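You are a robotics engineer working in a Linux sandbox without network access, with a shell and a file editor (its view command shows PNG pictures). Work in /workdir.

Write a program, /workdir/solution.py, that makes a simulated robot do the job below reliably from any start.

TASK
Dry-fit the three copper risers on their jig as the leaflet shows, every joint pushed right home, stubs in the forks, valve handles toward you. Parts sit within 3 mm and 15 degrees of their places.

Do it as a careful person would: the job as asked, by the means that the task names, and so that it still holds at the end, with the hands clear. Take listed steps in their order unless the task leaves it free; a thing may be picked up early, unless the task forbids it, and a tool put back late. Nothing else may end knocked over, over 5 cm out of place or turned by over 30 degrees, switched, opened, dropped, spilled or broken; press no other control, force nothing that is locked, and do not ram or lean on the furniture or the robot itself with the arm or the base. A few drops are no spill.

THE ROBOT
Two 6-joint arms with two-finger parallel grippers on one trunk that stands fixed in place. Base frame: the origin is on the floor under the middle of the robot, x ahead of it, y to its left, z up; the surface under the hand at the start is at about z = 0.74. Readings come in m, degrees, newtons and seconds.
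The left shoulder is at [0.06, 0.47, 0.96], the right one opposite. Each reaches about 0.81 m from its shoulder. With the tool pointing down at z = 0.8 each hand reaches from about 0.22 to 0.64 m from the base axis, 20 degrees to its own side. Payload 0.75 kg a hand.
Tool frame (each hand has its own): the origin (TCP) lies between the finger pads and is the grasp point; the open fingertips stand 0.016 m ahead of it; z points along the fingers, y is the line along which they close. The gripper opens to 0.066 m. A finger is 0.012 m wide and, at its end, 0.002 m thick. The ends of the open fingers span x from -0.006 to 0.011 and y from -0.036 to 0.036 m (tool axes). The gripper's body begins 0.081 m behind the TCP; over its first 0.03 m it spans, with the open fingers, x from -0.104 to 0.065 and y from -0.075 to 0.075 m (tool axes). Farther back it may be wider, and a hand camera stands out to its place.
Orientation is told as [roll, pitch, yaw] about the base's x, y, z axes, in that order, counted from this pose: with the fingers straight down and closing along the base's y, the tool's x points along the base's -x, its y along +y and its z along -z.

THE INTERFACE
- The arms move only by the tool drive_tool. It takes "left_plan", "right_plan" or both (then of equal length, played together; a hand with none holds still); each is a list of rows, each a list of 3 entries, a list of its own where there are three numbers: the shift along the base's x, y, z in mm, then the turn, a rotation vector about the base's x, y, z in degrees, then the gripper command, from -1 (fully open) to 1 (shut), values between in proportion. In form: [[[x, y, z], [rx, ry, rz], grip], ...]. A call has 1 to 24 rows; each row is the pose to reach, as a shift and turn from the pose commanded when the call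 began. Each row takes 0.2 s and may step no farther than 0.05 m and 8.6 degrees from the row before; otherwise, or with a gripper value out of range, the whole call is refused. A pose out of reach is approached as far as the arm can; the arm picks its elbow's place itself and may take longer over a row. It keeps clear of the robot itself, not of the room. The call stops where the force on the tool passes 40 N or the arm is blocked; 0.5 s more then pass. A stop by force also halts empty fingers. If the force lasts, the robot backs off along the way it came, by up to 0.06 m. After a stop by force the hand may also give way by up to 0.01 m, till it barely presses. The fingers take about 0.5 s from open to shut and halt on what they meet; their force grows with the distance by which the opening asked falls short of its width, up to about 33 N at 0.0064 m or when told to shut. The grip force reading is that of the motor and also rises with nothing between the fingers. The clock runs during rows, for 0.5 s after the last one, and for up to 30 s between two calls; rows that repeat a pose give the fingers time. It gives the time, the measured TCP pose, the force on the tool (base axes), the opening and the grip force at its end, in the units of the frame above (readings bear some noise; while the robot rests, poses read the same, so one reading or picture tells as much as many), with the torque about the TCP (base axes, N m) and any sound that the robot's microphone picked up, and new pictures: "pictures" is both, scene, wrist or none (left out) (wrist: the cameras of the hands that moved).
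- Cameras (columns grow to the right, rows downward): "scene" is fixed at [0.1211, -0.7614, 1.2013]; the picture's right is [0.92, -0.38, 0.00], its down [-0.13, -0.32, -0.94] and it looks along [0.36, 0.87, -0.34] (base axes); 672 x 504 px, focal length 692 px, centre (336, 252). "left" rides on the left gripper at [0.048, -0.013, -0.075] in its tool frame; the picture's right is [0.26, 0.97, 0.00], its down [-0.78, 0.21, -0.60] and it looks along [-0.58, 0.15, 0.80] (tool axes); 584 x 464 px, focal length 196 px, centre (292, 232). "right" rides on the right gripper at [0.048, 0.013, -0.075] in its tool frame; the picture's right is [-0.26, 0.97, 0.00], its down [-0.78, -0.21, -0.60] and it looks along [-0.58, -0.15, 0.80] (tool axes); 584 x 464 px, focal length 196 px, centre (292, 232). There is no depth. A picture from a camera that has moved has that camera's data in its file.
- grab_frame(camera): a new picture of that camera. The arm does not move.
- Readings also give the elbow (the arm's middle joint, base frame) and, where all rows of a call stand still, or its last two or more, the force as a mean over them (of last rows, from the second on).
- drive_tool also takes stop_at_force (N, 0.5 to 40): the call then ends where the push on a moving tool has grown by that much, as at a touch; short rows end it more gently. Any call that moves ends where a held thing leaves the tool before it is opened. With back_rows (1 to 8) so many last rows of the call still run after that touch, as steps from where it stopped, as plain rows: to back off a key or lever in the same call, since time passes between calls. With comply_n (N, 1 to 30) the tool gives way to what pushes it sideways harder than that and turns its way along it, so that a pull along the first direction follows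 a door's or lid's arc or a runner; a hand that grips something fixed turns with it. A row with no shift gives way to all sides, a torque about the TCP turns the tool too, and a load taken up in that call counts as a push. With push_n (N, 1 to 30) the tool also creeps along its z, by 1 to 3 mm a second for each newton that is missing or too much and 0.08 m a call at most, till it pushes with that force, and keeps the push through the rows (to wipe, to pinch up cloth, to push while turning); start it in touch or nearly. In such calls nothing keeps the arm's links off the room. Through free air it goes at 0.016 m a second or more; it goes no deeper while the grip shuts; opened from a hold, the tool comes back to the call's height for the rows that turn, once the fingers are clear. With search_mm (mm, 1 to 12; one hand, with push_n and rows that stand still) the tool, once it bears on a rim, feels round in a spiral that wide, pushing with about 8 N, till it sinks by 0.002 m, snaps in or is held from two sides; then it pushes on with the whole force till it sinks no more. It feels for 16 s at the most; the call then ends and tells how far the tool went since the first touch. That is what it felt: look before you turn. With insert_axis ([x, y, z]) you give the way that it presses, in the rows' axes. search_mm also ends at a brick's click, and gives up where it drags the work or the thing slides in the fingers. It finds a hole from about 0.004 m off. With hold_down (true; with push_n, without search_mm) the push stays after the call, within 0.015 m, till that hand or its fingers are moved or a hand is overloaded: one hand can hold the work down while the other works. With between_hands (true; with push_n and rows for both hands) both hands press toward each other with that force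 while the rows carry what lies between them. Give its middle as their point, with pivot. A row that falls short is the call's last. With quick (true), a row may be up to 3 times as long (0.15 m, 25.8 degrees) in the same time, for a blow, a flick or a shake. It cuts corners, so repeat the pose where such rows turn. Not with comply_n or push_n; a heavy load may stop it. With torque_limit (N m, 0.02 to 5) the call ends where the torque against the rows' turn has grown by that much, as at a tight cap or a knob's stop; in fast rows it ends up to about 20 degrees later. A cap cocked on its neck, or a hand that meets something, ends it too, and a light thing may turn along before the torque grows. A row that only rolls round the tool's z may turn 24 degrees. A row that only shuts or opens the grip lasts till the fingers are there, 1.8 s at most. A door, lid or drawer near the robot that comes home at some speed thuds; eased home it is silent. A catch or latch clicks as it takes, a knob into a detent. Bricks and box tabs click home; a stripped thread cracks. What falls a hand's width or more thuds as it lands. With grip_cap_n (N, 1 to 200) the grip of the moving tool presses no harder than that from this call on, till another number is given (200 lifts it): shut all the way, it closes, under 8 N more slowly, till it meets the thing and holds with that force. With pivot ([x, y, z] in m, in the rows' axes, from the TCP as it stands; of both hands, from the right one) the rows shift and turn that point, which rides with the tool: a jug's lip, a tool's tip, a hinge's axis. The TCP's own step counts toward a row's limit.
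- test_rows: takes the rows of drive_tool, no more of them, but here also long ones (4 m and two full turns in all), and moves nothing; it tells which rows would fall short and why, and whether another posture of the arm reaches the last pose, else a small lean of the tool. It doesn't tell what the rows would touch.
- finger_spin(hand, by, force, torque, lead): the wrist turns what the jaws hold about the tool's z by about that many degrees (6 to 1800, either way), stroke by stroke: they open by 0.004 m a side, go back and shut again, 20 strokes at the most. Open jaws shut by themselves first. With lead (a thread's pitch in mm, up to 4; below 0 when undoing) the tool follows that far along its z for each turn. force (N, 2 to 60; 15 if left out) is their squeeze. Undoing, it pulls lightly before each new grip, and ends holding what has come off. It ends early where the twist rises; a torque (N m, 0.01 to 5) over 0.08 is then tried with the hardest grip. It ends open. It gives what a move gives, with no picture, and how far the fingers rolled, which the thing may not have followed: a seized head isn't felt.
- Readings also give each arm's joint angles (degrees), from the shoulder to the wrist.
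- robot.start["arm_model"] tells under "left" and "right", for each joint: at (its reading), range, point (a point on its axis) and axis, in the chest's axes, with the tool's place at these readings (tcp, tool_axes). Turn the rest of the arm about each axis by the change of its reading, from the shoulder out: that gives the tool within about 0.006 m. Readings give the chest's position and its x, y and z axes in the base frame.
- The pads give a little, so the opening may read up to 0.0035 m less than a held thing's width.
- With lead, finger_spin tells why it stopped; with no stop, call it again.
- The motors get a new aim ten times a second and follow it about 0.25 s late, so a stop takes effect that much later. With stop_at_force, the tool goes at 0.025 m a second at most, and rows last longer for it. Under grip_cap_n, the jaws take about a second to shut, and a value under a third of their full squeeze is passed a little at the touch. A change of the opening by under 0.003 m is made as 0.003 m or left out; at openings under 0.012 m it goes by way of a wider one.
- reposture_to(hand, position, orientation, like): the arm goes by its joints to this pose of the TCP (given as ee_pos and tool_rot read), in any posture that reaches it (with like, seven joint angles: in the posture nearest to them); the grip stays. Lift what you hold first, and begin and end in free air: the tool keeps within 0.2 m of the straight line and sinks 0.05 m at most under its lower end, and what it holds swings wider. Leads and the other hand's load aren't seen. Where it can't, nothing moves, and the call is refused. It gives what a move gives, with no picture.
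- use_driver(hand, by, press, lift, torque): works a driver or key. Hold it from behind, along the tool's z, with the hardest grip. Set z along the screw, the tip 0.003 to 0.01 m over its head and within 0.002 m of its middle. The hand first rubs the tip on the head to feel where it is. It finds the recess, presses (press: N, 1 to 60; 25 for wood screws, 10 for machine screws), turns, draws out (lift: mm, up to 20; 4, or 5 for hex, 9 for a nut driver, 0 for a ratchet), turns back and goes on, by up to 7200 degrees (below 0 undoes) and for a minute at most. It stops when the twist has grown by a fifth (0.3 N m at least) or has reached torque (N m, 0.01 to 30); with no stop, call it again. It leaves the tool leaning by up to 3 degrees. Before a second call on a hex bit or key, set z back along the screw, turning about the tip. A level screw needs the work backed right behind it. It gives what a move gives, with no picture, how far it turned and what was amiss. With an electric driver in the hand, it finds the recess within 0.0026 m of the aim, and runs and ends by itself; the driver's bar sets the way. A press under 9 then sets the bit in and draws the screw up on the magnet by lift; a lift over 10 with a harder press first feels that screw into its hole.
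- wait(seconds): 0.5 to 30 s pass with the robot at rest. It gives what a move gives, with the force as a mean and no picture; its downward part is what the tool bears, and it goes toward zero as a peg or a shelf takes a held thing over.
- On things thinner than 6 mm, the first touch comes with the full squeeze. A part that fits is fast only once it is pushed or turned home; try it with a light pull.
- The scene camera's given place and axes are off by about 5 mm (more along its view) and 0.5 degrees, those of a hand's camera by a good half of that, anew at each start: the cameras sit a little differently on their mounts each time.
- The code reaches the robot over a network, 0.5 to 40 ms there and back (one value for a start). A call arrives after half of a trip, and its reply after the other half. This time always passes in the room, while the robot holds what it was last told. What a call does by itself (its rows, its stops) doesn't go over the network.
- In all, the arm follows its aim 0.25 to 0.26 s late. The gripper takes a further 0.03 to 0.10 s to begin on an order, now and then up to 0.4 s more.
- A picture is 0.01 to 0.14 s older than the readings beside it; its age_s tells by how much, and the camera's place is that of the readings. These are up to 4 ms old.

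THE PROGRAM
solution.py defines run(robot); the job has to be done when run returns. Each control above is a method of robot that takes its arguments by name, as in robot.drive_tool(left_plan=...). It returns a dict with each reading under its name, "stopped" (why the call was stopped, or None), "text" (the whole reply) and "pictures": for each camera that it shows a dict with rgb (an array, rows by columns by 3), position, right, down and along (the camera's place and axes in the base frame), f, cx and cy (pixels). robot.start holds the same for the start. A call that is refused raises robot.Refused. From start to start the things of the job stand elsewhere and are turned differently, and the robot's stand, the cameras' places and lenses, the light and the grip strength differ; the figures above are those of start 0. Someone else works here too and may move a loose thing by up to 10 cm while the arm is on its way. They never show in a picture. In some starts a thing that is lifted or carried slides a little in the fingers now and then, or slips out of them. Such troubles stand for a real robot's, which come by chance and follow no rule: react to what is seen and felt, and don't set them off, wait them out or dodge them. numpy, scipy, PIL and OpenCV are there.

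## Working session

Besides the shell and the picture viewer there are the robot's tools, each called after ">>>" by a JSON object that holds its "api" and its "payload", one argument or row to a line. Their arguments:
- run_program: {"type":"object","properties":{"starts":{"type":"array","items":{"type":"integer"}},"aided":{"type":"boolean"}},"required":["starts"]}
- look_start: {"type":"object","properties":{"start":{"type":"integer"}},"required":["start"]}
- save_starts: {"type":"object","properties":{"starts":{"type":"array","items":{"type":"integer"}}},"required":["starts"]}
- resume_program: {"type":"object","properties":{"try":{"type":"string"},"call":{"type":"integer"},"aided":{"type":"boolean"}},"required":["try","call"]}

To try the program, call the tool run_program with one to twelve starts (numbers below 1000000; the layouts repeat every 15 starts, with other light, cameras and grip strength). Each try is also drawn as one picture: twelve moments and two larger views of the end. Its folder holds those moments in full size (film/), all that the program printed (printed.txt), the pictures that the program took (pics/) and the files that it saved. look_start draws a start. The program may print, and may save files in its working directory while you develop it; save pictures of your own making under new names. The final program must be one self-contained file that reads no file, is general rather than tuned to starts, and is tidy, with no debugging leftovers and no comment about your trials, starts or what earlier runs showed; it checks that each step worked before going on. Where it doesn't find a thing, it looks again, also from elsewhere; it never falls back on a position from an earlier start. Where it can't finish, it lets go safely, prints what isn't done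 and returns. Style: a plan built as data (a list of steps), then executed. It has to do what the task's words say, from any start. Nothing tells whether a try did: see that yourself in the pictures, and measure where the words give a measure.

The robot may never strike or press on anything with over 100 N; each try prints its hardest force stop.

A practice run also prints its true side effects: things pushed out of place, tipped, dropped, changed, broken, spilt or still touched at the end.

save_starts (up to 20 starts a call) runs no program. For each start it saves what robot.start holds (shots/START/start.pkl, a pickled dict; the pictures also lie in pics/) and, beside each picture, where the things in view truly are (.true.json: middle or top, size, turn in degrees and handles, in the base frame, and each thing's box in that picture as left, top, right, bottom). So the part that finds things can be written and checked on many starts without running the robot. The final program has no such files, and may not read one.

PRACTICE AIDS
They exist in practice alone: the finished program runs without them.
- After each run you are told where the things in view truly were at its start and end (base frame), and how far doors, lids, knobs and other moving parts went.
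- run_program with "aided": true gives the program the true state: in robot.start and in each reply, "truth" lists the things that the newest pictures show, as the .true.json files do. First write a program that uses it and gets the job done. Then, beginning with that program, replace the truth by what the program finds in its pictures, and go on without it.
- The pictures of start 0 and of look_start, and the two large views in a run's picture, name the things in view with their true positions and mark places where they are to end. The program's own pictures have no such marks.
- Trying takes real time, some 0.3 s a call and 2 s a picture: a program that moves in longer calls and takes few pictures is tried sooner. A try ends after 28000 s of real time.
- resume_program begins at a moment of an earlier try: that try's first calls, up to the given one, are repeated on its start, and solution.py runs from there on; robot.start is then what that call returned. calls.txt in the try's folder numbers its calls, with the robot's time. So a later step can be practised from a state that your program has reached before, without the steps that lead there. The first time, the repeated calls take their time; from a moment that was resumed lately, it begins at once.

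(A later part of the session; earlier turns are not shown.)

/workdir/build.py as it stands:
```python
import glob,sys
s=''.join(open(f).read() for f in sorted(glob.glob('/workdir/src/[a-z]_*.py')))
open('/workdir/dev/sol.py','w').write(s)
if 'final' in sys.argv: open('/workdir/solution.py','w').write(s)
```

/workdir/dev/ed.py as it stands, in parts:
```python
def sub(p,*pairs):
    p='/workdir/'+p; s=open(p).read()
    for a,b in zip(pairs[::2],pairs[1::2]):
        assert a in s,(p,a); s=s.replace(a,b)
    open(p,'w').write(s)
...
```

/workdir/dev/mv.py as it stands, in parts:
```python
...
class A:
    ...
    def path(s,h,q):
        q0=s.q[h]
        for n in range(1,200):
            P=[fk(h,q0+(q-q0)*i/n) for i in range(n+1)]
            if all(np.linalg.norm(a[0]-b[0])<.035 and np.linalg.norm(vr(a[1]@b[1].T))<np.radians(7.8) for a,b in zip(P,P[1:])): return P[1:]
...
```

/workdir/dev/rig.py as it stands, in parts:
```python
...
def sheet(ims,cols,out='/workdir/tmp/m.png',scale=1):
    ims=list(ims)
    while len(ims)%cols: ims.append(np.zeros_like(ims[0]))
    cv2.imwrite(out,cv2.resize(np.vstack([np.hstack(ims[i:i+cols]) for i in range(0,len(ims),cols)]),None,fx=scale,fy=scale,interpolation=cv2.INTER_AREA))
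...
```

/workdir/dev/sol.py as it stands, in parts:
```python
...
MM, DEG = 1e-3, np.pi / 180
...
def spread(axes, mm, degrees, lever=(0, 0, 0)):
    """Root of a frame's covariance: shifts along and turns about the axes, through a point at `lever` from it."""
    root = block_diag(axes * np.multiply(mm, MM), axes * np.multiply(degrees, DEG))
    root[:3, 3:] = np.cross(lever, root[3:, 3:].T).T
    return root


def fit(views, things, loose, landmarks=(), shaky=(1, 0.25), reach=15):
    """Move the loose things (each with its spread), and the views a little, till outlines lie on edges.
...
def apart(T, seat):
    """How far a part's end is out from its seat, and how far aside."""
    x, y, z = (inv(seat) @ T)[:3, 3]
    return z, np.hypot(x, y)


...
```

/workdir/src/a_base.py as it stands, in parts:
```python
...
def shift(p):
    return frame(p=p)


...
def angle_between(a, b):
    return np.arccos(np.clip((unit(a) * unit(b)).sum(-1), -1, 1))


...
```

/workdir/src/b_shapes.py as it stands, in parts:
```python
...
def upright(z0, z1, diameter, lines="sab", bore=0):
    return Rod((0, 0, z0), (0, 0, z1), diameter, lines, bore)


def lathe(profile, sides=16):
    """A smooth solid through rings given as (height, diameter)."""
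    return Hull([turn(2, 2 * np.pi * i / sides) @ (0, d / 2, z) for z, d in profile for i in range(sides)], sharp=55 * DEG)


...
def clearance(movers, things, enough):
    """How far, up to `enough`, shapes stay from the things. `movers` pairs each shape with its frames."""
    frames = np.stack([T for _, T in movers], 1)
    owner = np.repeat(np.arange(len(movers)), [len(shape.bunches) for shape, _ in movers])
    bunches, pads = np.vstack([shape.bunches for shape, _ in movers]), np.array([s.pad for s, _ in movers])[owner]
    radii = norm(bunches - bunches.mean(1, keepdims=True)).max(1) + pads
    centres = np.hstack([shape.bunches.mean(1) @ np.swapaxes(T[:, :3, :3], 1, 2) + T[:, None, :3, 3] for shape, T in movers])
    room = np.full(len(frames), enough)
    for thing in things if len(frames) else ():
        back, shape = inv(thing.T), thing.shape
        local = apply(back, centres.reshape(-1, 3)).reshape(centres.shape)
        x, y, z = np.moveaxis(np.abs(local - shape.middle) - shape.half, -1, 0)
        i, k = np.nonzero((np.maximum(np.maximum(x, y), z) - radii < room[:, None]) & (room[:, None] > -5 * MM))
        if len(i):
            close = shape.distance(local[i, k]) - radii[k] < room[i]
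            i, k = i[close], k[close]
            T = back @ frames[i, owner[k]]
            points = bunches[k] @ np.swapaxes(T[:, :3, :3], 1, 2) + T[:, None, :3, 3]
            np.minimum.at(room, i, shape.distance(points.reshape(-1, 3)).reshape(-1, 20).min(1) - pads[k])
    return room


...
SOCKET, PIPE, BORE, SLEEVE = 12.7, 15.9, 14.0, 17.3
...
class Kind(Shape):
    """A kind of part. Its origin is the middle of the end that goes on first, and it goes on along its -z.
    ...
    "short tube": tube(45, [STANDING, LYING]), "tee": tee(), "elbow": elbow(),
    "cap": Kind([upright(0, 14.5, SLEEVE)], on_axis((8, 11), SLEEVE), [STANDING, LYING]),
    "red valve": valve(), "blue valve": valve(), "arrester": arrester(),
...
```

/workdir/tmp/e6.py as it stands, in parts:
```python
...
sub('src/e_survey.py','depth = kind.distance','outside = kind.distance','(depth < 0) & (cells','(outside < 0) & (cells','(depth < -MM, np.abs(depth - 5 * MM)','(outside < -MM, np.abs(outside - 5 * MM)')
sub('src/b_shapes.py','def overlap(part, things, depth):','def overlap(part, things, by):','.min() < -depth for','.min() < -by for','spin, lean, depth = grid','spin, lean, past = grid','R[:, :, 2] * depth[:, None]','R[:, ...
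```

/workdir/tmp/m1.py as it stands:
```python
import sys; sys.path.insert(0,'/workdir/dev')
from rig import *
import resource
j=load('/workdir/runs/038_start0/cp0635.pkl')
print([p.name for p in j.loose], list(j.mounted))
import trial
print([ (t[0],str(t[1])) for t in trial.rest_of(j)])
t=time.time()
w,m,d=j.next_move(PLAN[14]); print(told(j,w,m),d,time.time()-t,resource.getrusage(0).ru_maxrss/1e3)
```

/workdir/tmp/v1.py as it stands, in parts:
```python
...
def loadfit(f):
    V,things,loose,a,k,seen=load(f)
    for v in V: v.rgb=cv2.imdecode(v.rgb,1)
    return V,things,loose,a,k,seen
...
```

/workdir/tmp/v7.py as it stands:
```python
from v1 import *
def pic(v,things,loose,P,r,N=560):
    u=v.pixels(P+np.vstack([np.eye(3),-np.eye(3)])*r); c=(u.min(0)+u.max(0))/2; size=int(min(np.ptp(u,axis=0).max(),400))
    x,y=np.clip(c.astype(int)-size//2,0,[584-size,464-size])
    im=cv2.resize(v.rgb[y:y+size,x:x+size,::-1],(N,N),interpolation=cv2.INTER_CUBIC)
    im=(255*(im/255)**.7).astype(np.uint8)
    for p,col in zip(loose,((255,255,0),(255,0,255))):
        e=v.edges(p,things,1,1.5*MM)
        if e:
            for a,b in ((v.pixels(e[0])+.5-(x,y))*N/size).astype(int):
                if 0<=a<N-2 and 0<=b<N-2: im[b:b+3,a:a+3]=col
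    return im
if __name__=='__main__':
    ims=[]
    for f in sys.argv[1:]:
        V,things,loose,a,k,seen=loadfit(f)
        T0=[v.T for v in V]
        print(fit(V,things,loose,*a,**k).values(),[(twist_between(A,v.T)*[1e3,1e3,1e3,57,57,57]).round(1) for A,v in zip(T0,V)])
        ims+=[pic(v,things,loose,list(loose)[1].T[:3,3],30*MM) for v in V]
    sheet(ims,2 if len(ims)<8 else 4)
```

```bash
cd /workdir; cat dev/ed.py; python3 - <<'E'
import sys; sys.path.insert(0,'dev')
from ed import *
sub('src/b_shapes.py','''    frames = np.stack([T for _, T in movers], 1)
''','''    frames = np.stack([T for _, T in movers], 1)
    if len(frames) > 300:
        return np.concatenate([clearance([(shape, T[batch]) for shape, T in movers], things, enough)
                               for batch in np.array_split(np.arange(len(frames)), len(frames) // 150)])
''')
E
python3 build.py; (ulimit -v 2500000; OMP_NUM_THREADS=1 python3 -u tmp/m1.py 2>&1 | tail -3 | cut -c1-220); cat src/d_vision.py
```

```text
def sub(p,*pairs):
    p='/workdir/'+p; s=open(p).read()
    for a,b in zip(pairs[::2],pairs[1::2]):
        assert a in s,(p,a); s=s.replace(a,b)
    open(p,'w').write(s)
def between(p,a,b,new):
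    p='/workdir/'+p; s=open(p).read(); i=s.index(a); k=s.index(b,i) if b else len(s)
    open(p,'w').write(s[:i]+new+s[k:])
['arrester', 'blue valve', 'arrester', 'red valve'] [('hot', 'flange'), ('cold', 'flange'), ('return', 'flange'), ('cold', 'medium tube'), ('hot', 'medium tube'), ('return', 'medium tube'), ('cold', 'tee'), ('hot', 'tee'
[('mount', 'blue valve of the cold riser'), ('mount', 'red valve of the hot riser'), ('mount', 'arrester of the cold riser'), ('mount', 'arrester of the hot riser'), ('review', 'cap of the cold riser'), ('review', 'cap o
blue valve@[-153, 112] L c4.0 hold[0, 0, 20] d2 az-16/t20/r-2 > az55/t20/r-0 STAGE[-170, 80, 7] False 1.901893138885498 234.756


# ---------------------------------------------------------------- pictures

CELL, GRAIN = 2.5 * MM, 0.45 * MM
TONES = np.float32([[0.2, 1.6, 0.5], [0.2, -1.6, 0.5], [0.2, 0, -1]])


def project(T, focus, points):
    """Where a camera at T sees points, in pixels from the picture's centre."""
    local = placed(inv(T), points)
    return focus * local[..., :2] / np.maximum(local[..., 2:], 1e-4)


def sample(image, pixels):
    flat = pixels.reshape(-1, 2).astype(np.float32)
    padded = np.pad(flat, ((0, -len(flat) % 1024), (0, 0))).reshape(-1, 1024, 2)
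    values = cv2.remap(image, padded, None, cv2.INTER_LINEAR, borderMode=cv2.BORDER_REPLICATE)
    return values.reshape(-1, *image.shape[2:])[:len(flat)].reshape(pixels.shape[:-1] + image.shape[2:])


class View:
    """A hand camera's picture, where it was taken from, and the parts of the robot that stood in it."""

    def __init__(self, picture, arm, other):
        self.rgb, self.focus, self.centre = picture["rgb"], picture["f"], np.array([picture["cx"], picture["cy"]]) - 0.5
        self.arm, self.counted, self.T = arm, arm.counted, arm.camera()
        self.screens = arm.things()[1:3] + other.things()

    @cached_property
    def colours(self):
        return cv2.GaussianBlur(self.rgb.astype(np.float32), (0, 0), 0.6) + 20

    @cached_property
    def tones(self):
        return np.log(self.colours) @ TONES

    @property
    def eye(self):
        return self.T[:3, 3]

    def pixels(self, points):
        return project(self.T, self.focus, points) + self.centre

    def frames(self, points):
        return (np.abs(project(self.T, self.focus, points)) < self.centre - 4).all(-1)

    def covered(self, things):
        """The pixels that show these things."""
        mask = np.zeros(self.rgb.shape[:2], np.uint8)
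        for thing in things:
            for solid in thing.shape.solids:
                corners = apply(thing.T, solid.corners)
                if (apply(inv(self.T), corners)[:, 2] > 5 * MM).all():
                    cv2.fillConvexPoly(mask, cv2.convexHull(self.pixels(corners).clip(-3e4, 3e4).astype(np.int32)), 1)
        return mask

    @cached_property
    def unscreened(self):
        return 1 - cv2.dilate(self.covered(self.screens), np.ones((7, 7)))

    def like_most(self, mask, near, far):
        """How much each pixel is like the usual colour within a mask."""
        if mask.sum() < 200:
            return np.zeros(mask.shape, np.float32)
        apart = norm((self.tones - np.median(self.tones[mask][::7], axis=0)) * np.float32([0.2, 1, 1]))
        return np.clip((far - apart) / (far - near), 0, 1) * self.unscreened

    def from_above(self, image, T, size):
        """An image of this view, thrown on a chart of `size` cells in the xy plane of T."""
        K = np.array([[self.focus, 0, self.centre[0]], [0, self.focus, self.centre[1]], [0, 0, 1]])
        H = K @ (inv(self.T) @ T)[:3, [1, 0, 3]] * (CELL, CELL, 1)
        ahead = H[2, 0] * np.arange(size[1]) + H[2, 1] * np.arange(size[0])[:, None] + H[2, 2] > 0.02
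        return ahead * cv2.warpPerspective(np.float32(image), H, size[::-1], flags=cv2.INTER_LINEAR | cv2.WARP_INVERSE_MAP)

    def edges(self, thing, things, reach, step):
        """Search across a thing's visible outline, in steps of a pixel or, close up, of GRAIN.

        Gives the outline's points, their steps per metre, and the offsets and strengths of the edges near them.
        """
        points, directions = thing.shape.outline(thing.T, self.eye, step)
        seen = self.frames(points)
        for screens, grow in (([thing], -0.25 * MM), (self.screens, 1.5 * MM), ([t for t in things if t is not thing], 0)):
            if seen.any():
                seen[seen] = ~hidden(points[seen], self.eye, screens, grow)
        if seen.sum() < 3:
            return None
        points, at = points[seen], self.pixels(points[seen])
        along = unit(self.pixels(points + 1e-4 * directions[seen]) - at)
        across = along[:, ::-1] * (1, -1)
        gain = np.stack([((self.pixels(points + 1e-4 * e) - at) * across).sum(1) / 1e-4 for e in np.eye(3)], 1)
        coarse = np.maximum(norm(gain) * GRAIN, 1)[:, None]
        steps, across, gain = np.arange(-reach - 1, reach + 1.25, 0.5), across * coarse, gain / coarse
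        line = at[:, None] + steps[:, None] * across[:, None]
        colours = sum(sample(self.colours, line + k * along[:, None]) for k in (-1, 0, 1)) / 3
        slope = norm((colours[:, 2:] - colours[:, :-2]) / uniform_filter1d(colours, 17, 1, mode="nearest")[:, 1:-1] @ TONES)
        before, here, after = slope[:, :-2], slope[:, 1:-1], slope[:, 2:]
        peak = (here >= before) & (here > after)
        offsets = steps[2:-2] + peak * 0.25 * (before - after) / np.minimum(before - 2 * here + after, -1e-6)
        return points, gain, offsets, peak * here ** 2 / (here ** 2 + 0.06 ** 2)


def spread(axes, mm, degrees, lever=(0, 0, 0)):
    """Root of a frame's covariance: shifts along and turns about the axes, through a point at `lever` from it."""
    root = block_diag(axes * np.multiply(mm, MM), axes * np.multiply(degrees, DEG))
    root[:3, 3:] = np.cross(lever, root[3:, 3:].T).T
    return root


def fit(views, things, loose, landmarks=(), shaky=(1, 0.25), reach=15):
    """Move the loose things (each with its spread), and the views a little, till outlines lie on edges.

    Tells for each loose thing the share of its outline that was found.
    """
    movers = list(loose) + views
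    roots = list(loose.values()) + [spread(np.eye(3), *shaky)] * len(views)
    starts, state = [m.T for m in movers], np.zeros(6 * len(movers))
    slots = {m: slice(6 * i, 6 * i + 6) for i, m in enumerate(movers)}
    for span in (reach, 4):
        rows = []
        for view, thing in itertools.product(views, [*loose, *landmarks]):
            found = view.edges(thing, things, span, (1.5 if thing in loose else 4) * MM)
            if found:
                points, gain, offsets, weights = found
                J = np.zeros((len(points), len(state)))
                for m, sign in ((view, -1), (thing, 1)):
                    if m in slots:
                        J[:, slots[m]] = sign * np.c_[gain, np.cross(points - m.T[:3, 3], gain)] @ roots[movers.index(m)]
                rows.append((J, offsets, weights, np.full(len(J), movers.index(thing) if thing in loose else -1), [view] * len(J)))
        if not rows:
            return dict.fromkeys(loose, 0)
        J, offsets, weights, owner, seer = map(np.concatenate, zip(*rows))

        def relax(step, use, part, blurs):
            j, o, w, step = J[use], offsets[use], weights[use], step.copy()
            for blur in blurs:
                misses = o - (j @ step)[:, None]
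                pull = w * np.exp(-0.5 * (misses / blur) ** 2)
                total = pull.sum(1)
                scaled = j[:, part].T * (0.5 / (total + 0.2))
                H = (scaled * total) @ j[:, part] + np.eye(len(scaled))
                step[part] += np.linalg.solve(H, scaled @ (pull * misses).sum(1) - (state + step)[part])
            return np.log1p(5 * total.clip(max=1)).sum() - ((state + step)[part] ** 2).sum(), step, total

        step = relax(0 * state, owner < 0, slice(None), (2, 2, 1.5, 1.5, 1, 1) if span == reach else (1,))[1]
        for i, thing in enumerate(loose if span == reach else ()):
            use, shifts = owner == i, np.arange(-span, span + 0.1, 0.25)
            use &= use.cumsum() % (use.sum() // 1000 + 1) == 0
            merit = np.log1p(5 * (weights[use, :, None] * np.exp(-0.3 * (offsets[use, :, None] - shifts) ** 2)).max(1))
            for trusted in (None, *views) if len(views) == 2 else (None,):
                j = J[use & (seer == trusted)][:, slots[thing]]
                guesses, scatter = np.tile(step, (1200, 1)), np.linalg.cholesky(np.linalg.inv(np.eye(6) + 0.1 * j.T @ j))
                guesses[1:, slots[thing]] += 1.4 * RNG.normal(size=(1199, 6)) @ scatter.T
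                at = np.clip(np.rint((guesses @ J[use].T + span) * 4), 0, len(shifts) - 1).astype(int)
                score = merit[np.arange(use.sum()), at].sum(1) - (guesses ** 2).sum(1)
                step = max((relax(guess, use, slots[thing], (1.5, 1.5, 1, 1, 0.8, 0.8, 0.8))
                            for guess in [step, *guesses[np.argsort(-score)[:8]]]), key=lambda result: result[0])[1]
        _, step, total = relax(step, owner > -2, slice(None), (1, 1, 0.8, 0.8, 0.7, 0.7))
        state = state + step
        for m, start, root in zip(movers, starts, roots):
            m.T = twisted(start, root @ state[slots[m]])
    return {thing: total[owner == i].clip(max=1).sum() / ((owner == i).sum() + 5) for i, thing in enumerate(loose)}
```

View /workdir/runs/038_start0/0596_g.jpg

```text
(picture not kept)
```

View /workdir/runs/038_start0/0635_g.jpg

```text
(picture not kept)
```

View /workdir/runs/038_start0/0603_g.jpg

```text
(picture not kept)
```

View /workdir/runs/038_start0/0612_g.jpg

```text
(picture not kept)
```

```bash
cd /workdir; cat tmp/v1.py; cat tmp/rp.py; cat src/c_arms.py
```

```text
import sys; sys.path.insert(0,'/workdir/dev')
from rig import *
def loadfit(f):
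    V,things,loose,a,k,seen=load(f)
    for v in V: v.rgb=cv2.imdecode(v.rgb,1)
    return V,things,loose,a,k,seen
if __name__=='__main__':
    ims=[]
    for n in sys.argv[1:]:
        V,things,loose,a,k,seen=loadfit(n)
        ims+=[cv2.resize(v.rgb[...,::-1],None,fx=1.5,fy=1.5,interpolation=cv2.INTER_CUBIC) for v in V]
    sheet(ims,2)
"replay the measures of a run with the current code"
from v7 import *
import glob,re
def replay(run,lo=0,hi=9999,show=()):
    cps=sorted(glob.glob(f'runs/{run}/cp*.pkl')); j=load(cps[0]); key=None; ims=[]
    lines={int(m[1]):l for l in open(f'runs/{run}/exp.txt') if (m:=re.match(r'\[(\d+) \d+s\]   meas',l))}
    last=None
    for f in sorted(glob.glob(f'runs/{run}/fits/*')):
        n=int(f.split('/')[-1][:4])
        if not lo<=n<=hi: continue
        if 'measure' not in f: last=None; continue
        V,things,loose,a,k,seen=loadfit(f); base,part=list(loose)
        riser=min(RISERS,key=lambda r:abs(j.places[r,'flange'][1,3]-base.T[1,3])); step=Step(part.name,riser,base.name)
        arm=min(j.arms,key=lambda A:norm(A.camera(V[0].counted+A.offset)[:3,3]-V[0].eye))
        arm.counted=V[0].counted; believed=arm.camera()
        if last is None:
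            arm.bias=np.eye(4); arm.grip=inv(arm.pose())@believed@inv(V[0].T)@part.T; doubt=1.5; print(step)
        else: doubt=1
        last=n; V[0].T=believed; arm.held=part; part.T=arm.pose()@arm.grip; j.mounted[riser,base.name]=base
        views=iter(V); j.look=lambda arm:next(views); j.things=lambda *but:things; j.landmarks=a[0]
        pose=j.places[riser,part.name]
        seat=Job.measure(j,arm,step,pose,doubt)
        x=None if seat is None else ((inv(frame(swing(Z,seat[:3,2]),seat[:3,3]))@part.T)[:3,3]/MM).round(1)
        b=(apply(arm.bias,part.T[:3,3])-part.T[:3,3])/MM
        print(n,x,SH[0],'bias',b.round(1),'grip',(arm.grip[:3,3]/MM).round(1),'   was',lines[n].split('meas')[1][:38],flush=True)
        if n in show:
            part.T=inv(arm.bias)@part.T; ims+=[pic(v,things,loose,part.T[:3,3],30*MM) for v in V]
    if ims: sheet(ims,2 if len(ims)<8 else 4)
SH=[0]; _fit=sol.fit
def fit2(views,things,loose,*a,**k):
    r=_fit(views,things,loose,*a,**k); s=''
    for t in loose:
        s+=f'{r[t]:.2f}('
        for v in views:
            e=v.edges(t,things,3,1.5*MM)
            s+='- ' if not e else f'{(e[3]*np.exp(-.5*(e[2]/.7)**2)).sum(1).clip(max=1).mean():.2f}/{len(e[0])} '
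        s=s[:-1]+') '
    SH[0]=s; return r
sol.fit=fit2
if __name__=='__main__': replay(sys.argv[1],*map(int,sys.argv[2:4]),show=list(map(int,sys.argv[4:])))


# ---------------------------------------------------------------- driving soft joints

STIFFNESS = np.array([95.0, 265, 300, 67, 120, 30])
FRICTION = np.radians([0.26, 0.09, 0.36, 0.08, 0.06, 0.27])
GEAR_LOSS = np.array([0, 0.53, 0, 0, 0, 0])
MOMENTS = (4.8, 2.7, 0.57)
NUDGE = np.radians([0, 0, 0, 0, 0, 2.0])
PARK = np.radians([0, -20, 100, 0, 80, 0])


class Arm:
    """One arm. `q` is where its joints truly stand, `aim` what the robot has been told, as it counts them."""

    def __init__(self, name, reading):
        self.name, self.sign = name, 1 if name == "right" else -1
        self.shoulder = np.array([0.06, -0.47 * self.sign, 0.96])
        self.offset, self.mount, self.excess = np.zeros((3, 6))
        self.opening, self.held, self.grip, self.grasp, self.bias = OPEN, None, None, None, np.eye(4)
        self.read(reading)
        self.aim = self.counted - self.sag(self.counted) + 0.4 * GEAR_LOSS * np.abs(self.sag(self.counted))
        picture = reading["pictures"][name]
        axes = Rotation.from_matrix(np.array([picture[key] for key in ("right", "down", "along")]).T).as_matrix()
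        self.lens = inv(self.read_pose) @ frame(axes, picture["position"])

    def read(self, reading):
        def get(key):
            return np.array(reading[f"{self.name}_{key}"], float)

        coarse = np.radians(get("joint angles"))[[0, 1, 3, 4, 5, 6]] * [self.sign, 1, 1, self.sign, 1, self.sign]
        R = Rotation.from_euler("xyz", get("tool_rot"), degrees=True).as_matrix() @ leaning(0, 0, 0)
        self.read_pose = frame(R, get("ee_pos"))
        self.counted = coarse
        J = self.jacobian(coarse) / np.array([0.1 * MM] * 3 + [0.04 * DEG] * 3)[:, None]
        miss = twist_between(self.pose(coarse), self.read_pose) / np.array([0.1 * MM] * 3 + [0.04 * DEG] * 3)
        self.counted = coarse + np.linalg.solve(J.T @ J + np.eye(6) / (0.04 * DEG) ** 2, J.T @ miss)
        self.width = float(get("width"))
        if self.held:
            self.held.T = self.pose() @ self.grip

    @property
    def q(self):
        return self.counted + self.offset

    def holds(self):
        """Whether the jaws still stand as wide as the part they took."""
        return bool(self.held) and abs(self.width + MM - self.held.shape.grasps.width[self.grasp]) < 3.5 * MM

    def pose(self, q=None):
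        return chain(self.shoulder, self.q if q is None else q)[0]

    def camera(self, q=None):
        return self.pose(q) @ twisted(self.lens, self.mount)

    def movers(self, q, opening, load=True):
        """The shapes of forearm, gripper and load, with their frames in the postures q."""
        T, points, axes = chain(self.shoulder, q)
        along, across = axes[..., 3, :], axes[..., 4, :]
        forearm = frame(np.stack([along, across, np.cross(along, across)], -1), points[..., 3, :])
        return hand(T, opening) + [(FOREARM, forearm)] + ([(self.held.shape, T @ self.grip)] if load and self.held else [])

    def things(self, q=None):
        return [Thing(self.name, shape, T) for shape, T in self.movers(self.q if q is None else q, self.width, False)]

    def solve(self, T):
        return inverse(self.shoulder, T)

    def jacobian(self, q, point=(0, 0, 0)):
        T, points, axes = chain(self.shoulder, q)
        return np.vstack([np.cross(axes, apply(T, point) - points).T, axes.T])

    def sag(self, q):
        """How far the arm's weight bends each joint."""
        T, points, axes = chain(self.shoulder, q)
        links = (points[..., 2, :] - points[..., 1, :], points[..., 3, :] - points[..., 2, :], T[..., :3, 2])
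        return sum(moment * (axes * np.cross(unit(link), -Z)[..., None, :]).sum(-1) * (np.arange(6) < joints)
                   for link, moment, joints in zip(links, MOMENTS, (2, 3, 6))) / STIFFNESS

    def friction(self, q):
        """How far each joint's aim has to lead it before it moves."""
        return FRICTION + GEAR_LOSS * np.abs(self.sag(q))

    def line(self, T):
        """Postures along the straight line to the tool frame T."""
        A = self.pose()
        x = twist_between(A, T)
        n = int(max(norm(x[:3]) / (8 * MM), norm(x[3:]) / (4 * DEG))) + 1
        path = self.solve(np.array([twisted(A, x * (i + 1) / n) for i in range(n)]))
        if not np.abs(np.diff(np.vstack([self.q, path]), axis=0)).max() < 45 * DEG:
            raise Trouble(f"the {self.name} arm cannot follow a straight line there")
        return path

    def trim(self, start, T, point, axis, slack):
        """A posture close by that puts a point of the tool as T does. Stiff joints stay put where they can."""
        across = np.eye(3) - np.outer(axis, axis)
        W = block_diag(across / (0.25 * MM) + np.outer(axis, axis) / slack, (across + 0.25 * np.outer(axis, axis)) / DEG)
        options = []
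        for moving in itertools.product((False, True), repeat=3):
            q, use = start.copy(), np.array(moving + (True,) * 3)
            for _ in range(3):
                A = self.pose(q)
                miss = W @ np.r_[apply(T, point) - apply(A, point), twist_between(A, T)[3:]]
                J = (W @ self.jacobian(q, point))[:, use]
                damping = 1 / (8 * DEG) ** 2
                step = np.linalg.solve(J.T @ J + damping * np.eye(use.sum()), J.T @ miss + damping * (start - q)[use])
                q[use] += step
            options.append((((miss - J @ step) ** 2).sum() + np.dot(moving, (1, 1, 2.5)), q))
        return min(options, key=lambda option: option[0])[1]

    def paced(self, path, pace):
        """Postures along a path, one for each row, that ease in and out."""
        knots = np.vstack([self.q, path])
        count = (np.abs(np.diff(knots, axis=0)).max(1) / (2 * DEG)).astype(int) + 1
        fine = np.vstack([knots[:1]] + [np.linspace(a, b, n + 1)[1:] for a, b, n in zip(knots, knots[1:], count)])
        T = self.pose(fine)
        steps = np.max([norm(np.diff(T[:, :3, 3], axis=0)) / pace,
                        norm(to_rotvec(T[1:, :3, :3] @ np.swapaxes(T[:-1, :3, :3], 1, 2))) / min(7 * DEG, pace / 0.15),
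                        np.abs(np.diff(fine, axis=0)).max(1) / (10 * DEG)], axis=0)
        s = np.r_[0, np.cumsum(steps + 1e-9)]
        n = int(s[-1] + min(s[-1], 1)) + 1
        speed = np.minimum(np.minimum(np.arange(1, n + 1) / 1.5, np.arange(n, 0, -1) / 2.5), 1)
        at = np.cumsum(speed) / speed.sum() * s[-1]
        return np.stack([np.interp(at, s, column) for column in fine.T], 1)

    def schedule(self, path, pace, push=None):
        """Aims that make the joints follow a path against their friction, and then exert a push or come to ease."""
        rows, slow = self.paced(path, pace), pace < 20 * MM
        driven = np.abs(rows - self.q).max(0) > 0.02 * DEG
        self.excess *= np.exp(-np.abs(rows - self.q).max() / (30 * DEG))
        lead = self.aim + self.sag(self.counted) - self.counted
        ease, friction, aims = np.where(driven, -self.excess, lead), self.friction(rows[-1]), []
        if push is not None:
            ease = ease + self.jacobian(rows[-1], push[1])[:3].T @ push[0] / STIFFNESS

        def add(q, way, rate, until=np.inf):
            nonlocal lead
            while True:
                gap = ease + friction * way * driven - lead
                lead = lead + gap / max(1, np.abs(gap).max() / rate)
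                aims.append(q - self.offset - self.sag(q - self.offset) + lead)
                if np.abs(gap).max() - rate <= until:
                    return

        way = np.sign(rows[0] - self.q)
        if slow and driven[1:3].any():
            add(self.q, way, 0.5 * DEG, 0.2 * DEG)
        for before, q in zip([self.q, *rows], rows):
            way = np.where(np.abs(q - before) > 1e-5, np.sign(q - before), way)
            add(q, way, 0.8 * DEG)
        if driven[:3].any():
            add(rows[-1], way, 0.5 * DEG, 0)
        if push is None:
            for nudge in (1, -1, 0):
                add(rows[-1], 0, 0.35 * DEG)
                aims[-1] += slow * nudge * NUDGE
        return np.array(aims), driven

    def stir(self, q, point, axis, radii):
        """Changes of aim that circle a point of the tool round an axis, by the joints that move easily."""
        J, ease = self.jacobian(q, point), np.array([0.25, 0, 0, 1, 1, 1])
        A = np.vstack([np.linalg.svd(axis[None])[2][1:] @ J[:3], 0.3 * axis @ J[:3], 0.02 * J[3:]]) * ease
        phase = np.arange(len(radii)) + RNG.uniform(0, 2 * np.pi)
        circle = np.c_[np.cos(phase), np.sin(phase)] * np.array(radii)[:, None] * MM
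        changes = ease * (np.linalg.solve(A.T @ A + 0.015 ** 2 * np.eye(6), A.T)[:, :2] @ circle.T).T
        return changes + (ease > 0) * np.clip(3 * np.diff(changes, axis=0, prepend=0), -FRICTION, FRICTION)


class Body:
    """Both arms, and the calls that move them."""

    def __init__(self, robot):
        self.robot = robot
        self.left, self.right = self.arms = [Arm(name, robot.start) for name in ("left", "right")]

    def other(self, arm):
        return self.left if arm is self.right else self.right

    def play(self, aims):
        """Send rows of aims to the robot."""
        count = max(map(len, aims.values()))
        for first in range(0, count, 24):
            plans, ends = {}, {}
            for arm, rows in aims.items():
                rows = rows[np.minimum(np.arange(first, min(first + 24, count)), len(rows) - 1)]
                ends[arm], twists = rows[-1].copy(), [twist_between(arm.pose(arm.aim), T) for T in arm.pose(rows)]
                plans[arm.name + "_plan"] = [[(x[:3] / MM).tolist(), (x[3:] / DEG).tolist(), 1 - 2 * arm.opening / OPEN]
                                             for x in twists]
            try:
                reply = self.robot.drive_tool(**plans)
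            except self.robot.Refused as refusal:
                raise Trouble(f"the robot refuses a move ({refusal})") from None
            for arm in self.arms:
                arm.aim = ends.get(arm, arm.aim)
                arm.read(reply)
            stop = reply["stopped"] or next((key for key in reply if "out of reach" in key), None)
            if stop:
                for arm in aims:
                    arm.aim = arm.counted - (0 if "measured one" in stop else arm.sag(arm.counted))
                raise Trouble(stop)

    def move(self, paths, pace=30 * MM, free=True):
        """Follow joint paths at `pace` per row. Moves through free air teach how far the joints overshoot their goals."""
        plans = {arm: arm.schedule(path, pace) for arm, path in paths.items()}
        self.play({arm: aims for arm, (aims, _) in plans.items()})
        for arm, path in paths.items() if free else ():
            arm.excess += 0.35 * plans[arm][1] * np.clip(arm.q - np.atleast_2d(path)[-1], -0.6 * DEG, 0.6 * DEG)

    def slide(self, arm, T, pace=12 * MM, free=True):
        self.move({arm: arm.line(T)}, pace, free)

    def settle(self, arm, T, point, axis, within, slack):
        """Trim the arm till a point of the tool is where T puts it, `within` across an axis and `slack` along it."""
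        for _ in range(4):
            miss, askew = apply(T, point) - apply(arm.pose(), point), norm(twist_between(arm.pose(), T)[3:])
            if norm(np.cross(miss, axis)) < within and abs(miss @ axis) < slack and askew < 3 * DEG:
                return
            self.move({arm: arm.trim(arm.q, T, point, axis, slack)}, 4 * MM)

    def push(self, arm, T, axis, force, radii=()):
        """Move the held part against an axis to where the tool frame T puts it, add a force, then stir it."""
        tip = arm.grip[:3, 3]
        end = arm.trim(arm.q, T, tip, axis, 0.5 * MM)
        aims = arm.schedule([end], 2.5 * MM, (-force * axis, tip))[0]
        self.play({arm: np.vstack([aims, aims[-1] + arm.stir(end, tip, axis, (*radii, 0))])})

    def ease(self, arm):
        """Take the load off the joints where they stand."""
        self.play({arm: np.linspace(arm.aim, arm.counted - arm.sag(arm.counted), 4)[1:]})

    def set_jaws(self, arm, opening):
        arm.opening = opening
        self.play({arm: np.tile(arm.aim, (2, 1))})
```

```bash
cd /workdir; python3 - <<'E'
import sys; sys.path.insert(0,'dev')
from ed import *
sub('src/b_shapes.py','''"cap": Kind([upright(0, 14.5, SLEEVE)],''','''"cap": Kind([upright(0, 12.8, SLEEVE, "sa"), lathe([(12.7, 17.2), (13.9, 16.3), (14.5, 14)], sharp=np.pi)],
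               ''','''def lathe(profile, sides=16):''','''def lathe(profile, sides=16, sharp=55 * DEG):''','for i in range(sides)], sharp=55 * DEG)','for i in range(sides)], sharp=sharp)')
E
python3 build.py; ls runs/03[3-8]*/fits/ | grep -c . ; ls runs/03[3-8]*/fits/*fault* runs/03[3-8]*/fits/*gauge* 2>/dev/null; cat tmp/v7.py
cat > tmp/f1.py <<'E'
from v7 import *
import glob
ims=[]
for f in sorted(glob.glob('runs/038_start0/fits/*fault*')):
  for mode in (0,1):
    V,things,loose,a,k,seen=loadfit(f); base,part=list(loose); place=part.T
    if mode:
        spin=0.1 if part.shape.round else 15
        part.T=place@shift(2*MM*Z)
        loose[part]=spread(place[:3,:3],(1.5,1.5,5),(6,6,spin))
    r=fit(V,things,loose,*a,reach=30 if mode else 15)
    print(f[-14:],mode,part.name,'%.2f %.2f'%tuple(r.values()),(np.array(apart(part.T,place))/MM).round(1),round(angle_between(part.T[:3,2],place[:3,2])/DEG))
    if mode: ims+=[pic(v,things,loose,part.middle,36*MM) for v in V]
sheet(ims,4)
E
cd /workdir; OMP_NUM_THREADS=1 PYTHONPATH=tmp python3 tmp/f1.py
```

```text
168
runs/033_start0/fits/0117_gauge.pkl
runs/033_start0/fits/0149_gauge.pkl
runs/033_start0/fits/0192_gauge.pkl
runs/033_start0/fits/0227_gauge.pkl
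runs/033_start0/fits/0258_gauge.pkl
runs/033_start0/fits/0291_gauge.pkl
runs/033_start0/fits/0325_gauge.pkl
runs/034_start0/fits/0375_gauge.pkl
runs/034_start0/fits/0416_gauge.pkl
runs/034_start0/fits/0455_gauge.pkl
runs/034_start0/fits/0487_gauge.pkl
runs/034_start0/fits/0520_gauge.pkl
runs/034_start0/fits/0553_gauge.pkl
runs/034_start0/fits/0588_gauge.pkl
runs/038_start0/fits/0596_fault.pkl
runs/038_start0/fits/0603_fault.pkl
runs/038_start0/fits/0612_fault.pkl
runs/038_start0/fits/0620_fault.pkl
runs/038_start0/fits/0627_fault.pkl
runs/038_start0/fits/0635_fault.pkl
from v1 import *
def pic(v,things,loose,P,r,N=560):
    u=v.pixels(P+np.vstack([np.eye(3),-np.eye(3)])*r); c=(u.min(0)+u.max(0))/2; size=int(min(np.ptp(u,axis=0).max(),400))
    x,y=np.clip(c.astype(int)-size//2,0,[584-size,464-size])
    im=cv2.resize(v.rgb[y:y+size,x:x+size,::-1],(N,N),interpolation=cv2.INTER_CUBIC)
    im=(255*(im/255)**.7).astype(np.uint8)
    for p,col in zip(loose,((255,255,0),(255,0,255))):
        e=v.edges(p,things,1,1.5*MM)
        if e:
            for a,b in ((v.pixels(e[0])+.5-(x,y))*N/size).astype(int):
                if 0<=a<N-2 and 0<=b<N-2: im[b:b+3,a:a+3]=col
    return im
if __name__=='__main__':
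    ims=[]
    for f in sys.argv[1:]:
        V,things,loose,a,k,seen=loadfit(f)
        T0=[v.T for v in V]
        print(fit(V,things,loose,*a,**k).values(),[(twist_between(A,v.T)*[1e3,1e3,1e3,57,57,57]).round(1) for A,v in zip(T0,V)])
        ims+=[pic(v,things,loose,list(loose)[1].T[:3,3],30*MM) for v in V]
    sheet(ims,2 if len(ims)<8 else 4)Traceback (most recent call last):
  File "/workdir/tmp/f1.py", line 1, in <module>
    from v7 import *
  File "/workdir/tmp/v7.py", line 1, in <module>
    from v1 import *
  File "/workdir/tmp/v1.py", line 2, in <module>
    from rig import *
  File "/workdir/dev/rig.py", line 2, in <module>
    import numpy as np, cv2
ModuleNotFoundError: No module named 'cv2'
```

```bash
cd /workdir; OMP_NUM_THREADS=1 python3 tmp/f1.py
```

```text
0596_fault.pkl 0 cap 0.71 0.30 [-0.8  0.3] 4
0596_fault.pkl 1 cap 0.66 0.27 [0.  0.6] 5
0603_fault.pkl 0 cap 0.76 0.45 [0.5 0.8] 4
0603_fault.pkl 1 cap 0.77 0.51 [1.6 0.7] 0
0612_fault.pkl 0 cap 0.70 0.46 [0.5 0.5] 0
0612_fault.pkl 1 cap 0.65 0.41 [1.2 0.8] 7
0620_fault.pkl 0 short tube 0.63 0.72 [-0.3  0.6] 0
0620_fault.pkl 1 short tube 0.63 0.44 [1.3 0.4] 2
0627_fault.pkl 0 short tube 0.57 0.35 [0.6 0.7] 3
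0627_fault.pkl 1 short tube 0.57 0.33 [2.2 1.1] 2
0635_fault.pkl 0 short tube 0.58 0.42 [0.9 0.6] 2
0635_fault.pkl 1 short tube 0.61 0.32 [6.9 0.6] 4
```

```bash
cd /workdir; cat > tmp/f2.py <<'E'
from v7 import *
import glob
ims=[]
for f in ['runs/038_start0/fits/0596_fault.pkl','runs/038_start0/fits/0603_fault.pkl','runs/038_start0/fits/0612_fault.pkl']+[f'runs/034_start0/fits/{n}_gauge.pkl' for n in ('0455','0487','0520')]:
    V,things,loose,a,k,seen=loadfit(f); base,part=list(loose)[0],list(loose)[-1]; place=part.T
    r=fit(V,things,loose,*a)
    print(f[-14:],part.name,r.values(),(np.array(apart(part.T,place))/MM).round(1),round(angle_between(part.T[:3,2],place[:3,2])/DEG))
    ims+=[pic(v,things,[base,part],part.middle,13*MM,400) for v in V]
sheet(ims,4)
E
OMP_NUM_THREADS=1 python3 tmp/f2.py
```

```text
0596_fault.pkl cap dict_values([np.float64(0.7066923387225571), np.float64(0.30406753835847783)]) [-0.8  0.3] 4
0603_fault.pkl cap dict_values([np.float64(0.750622988970786), np.float64(0.4494913064675718)]) [0.5 0.8] 4
0612_fault.pkl cap dict_values([np.float64(0.6953591750966097), np.float64(0.46576809490378257)]) [0.5 0.4] 0
0455_gauge.pkl cap dict_values([np.float64(0.7064483527832407), np.float64(0.38745518192563977)]) [-0.9  2.2] 2
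0487_gauge.pkl cap dict_values([np.float64(0.6580569490204982), np.float64(0.530942223871635)]) [-1.5  0.7] 1
0520_gauge.pkl cap dict_values([np.float64(0.7063131605190375), np.float64(0.5283647886865599)]) [0.9 1.6] 2
```

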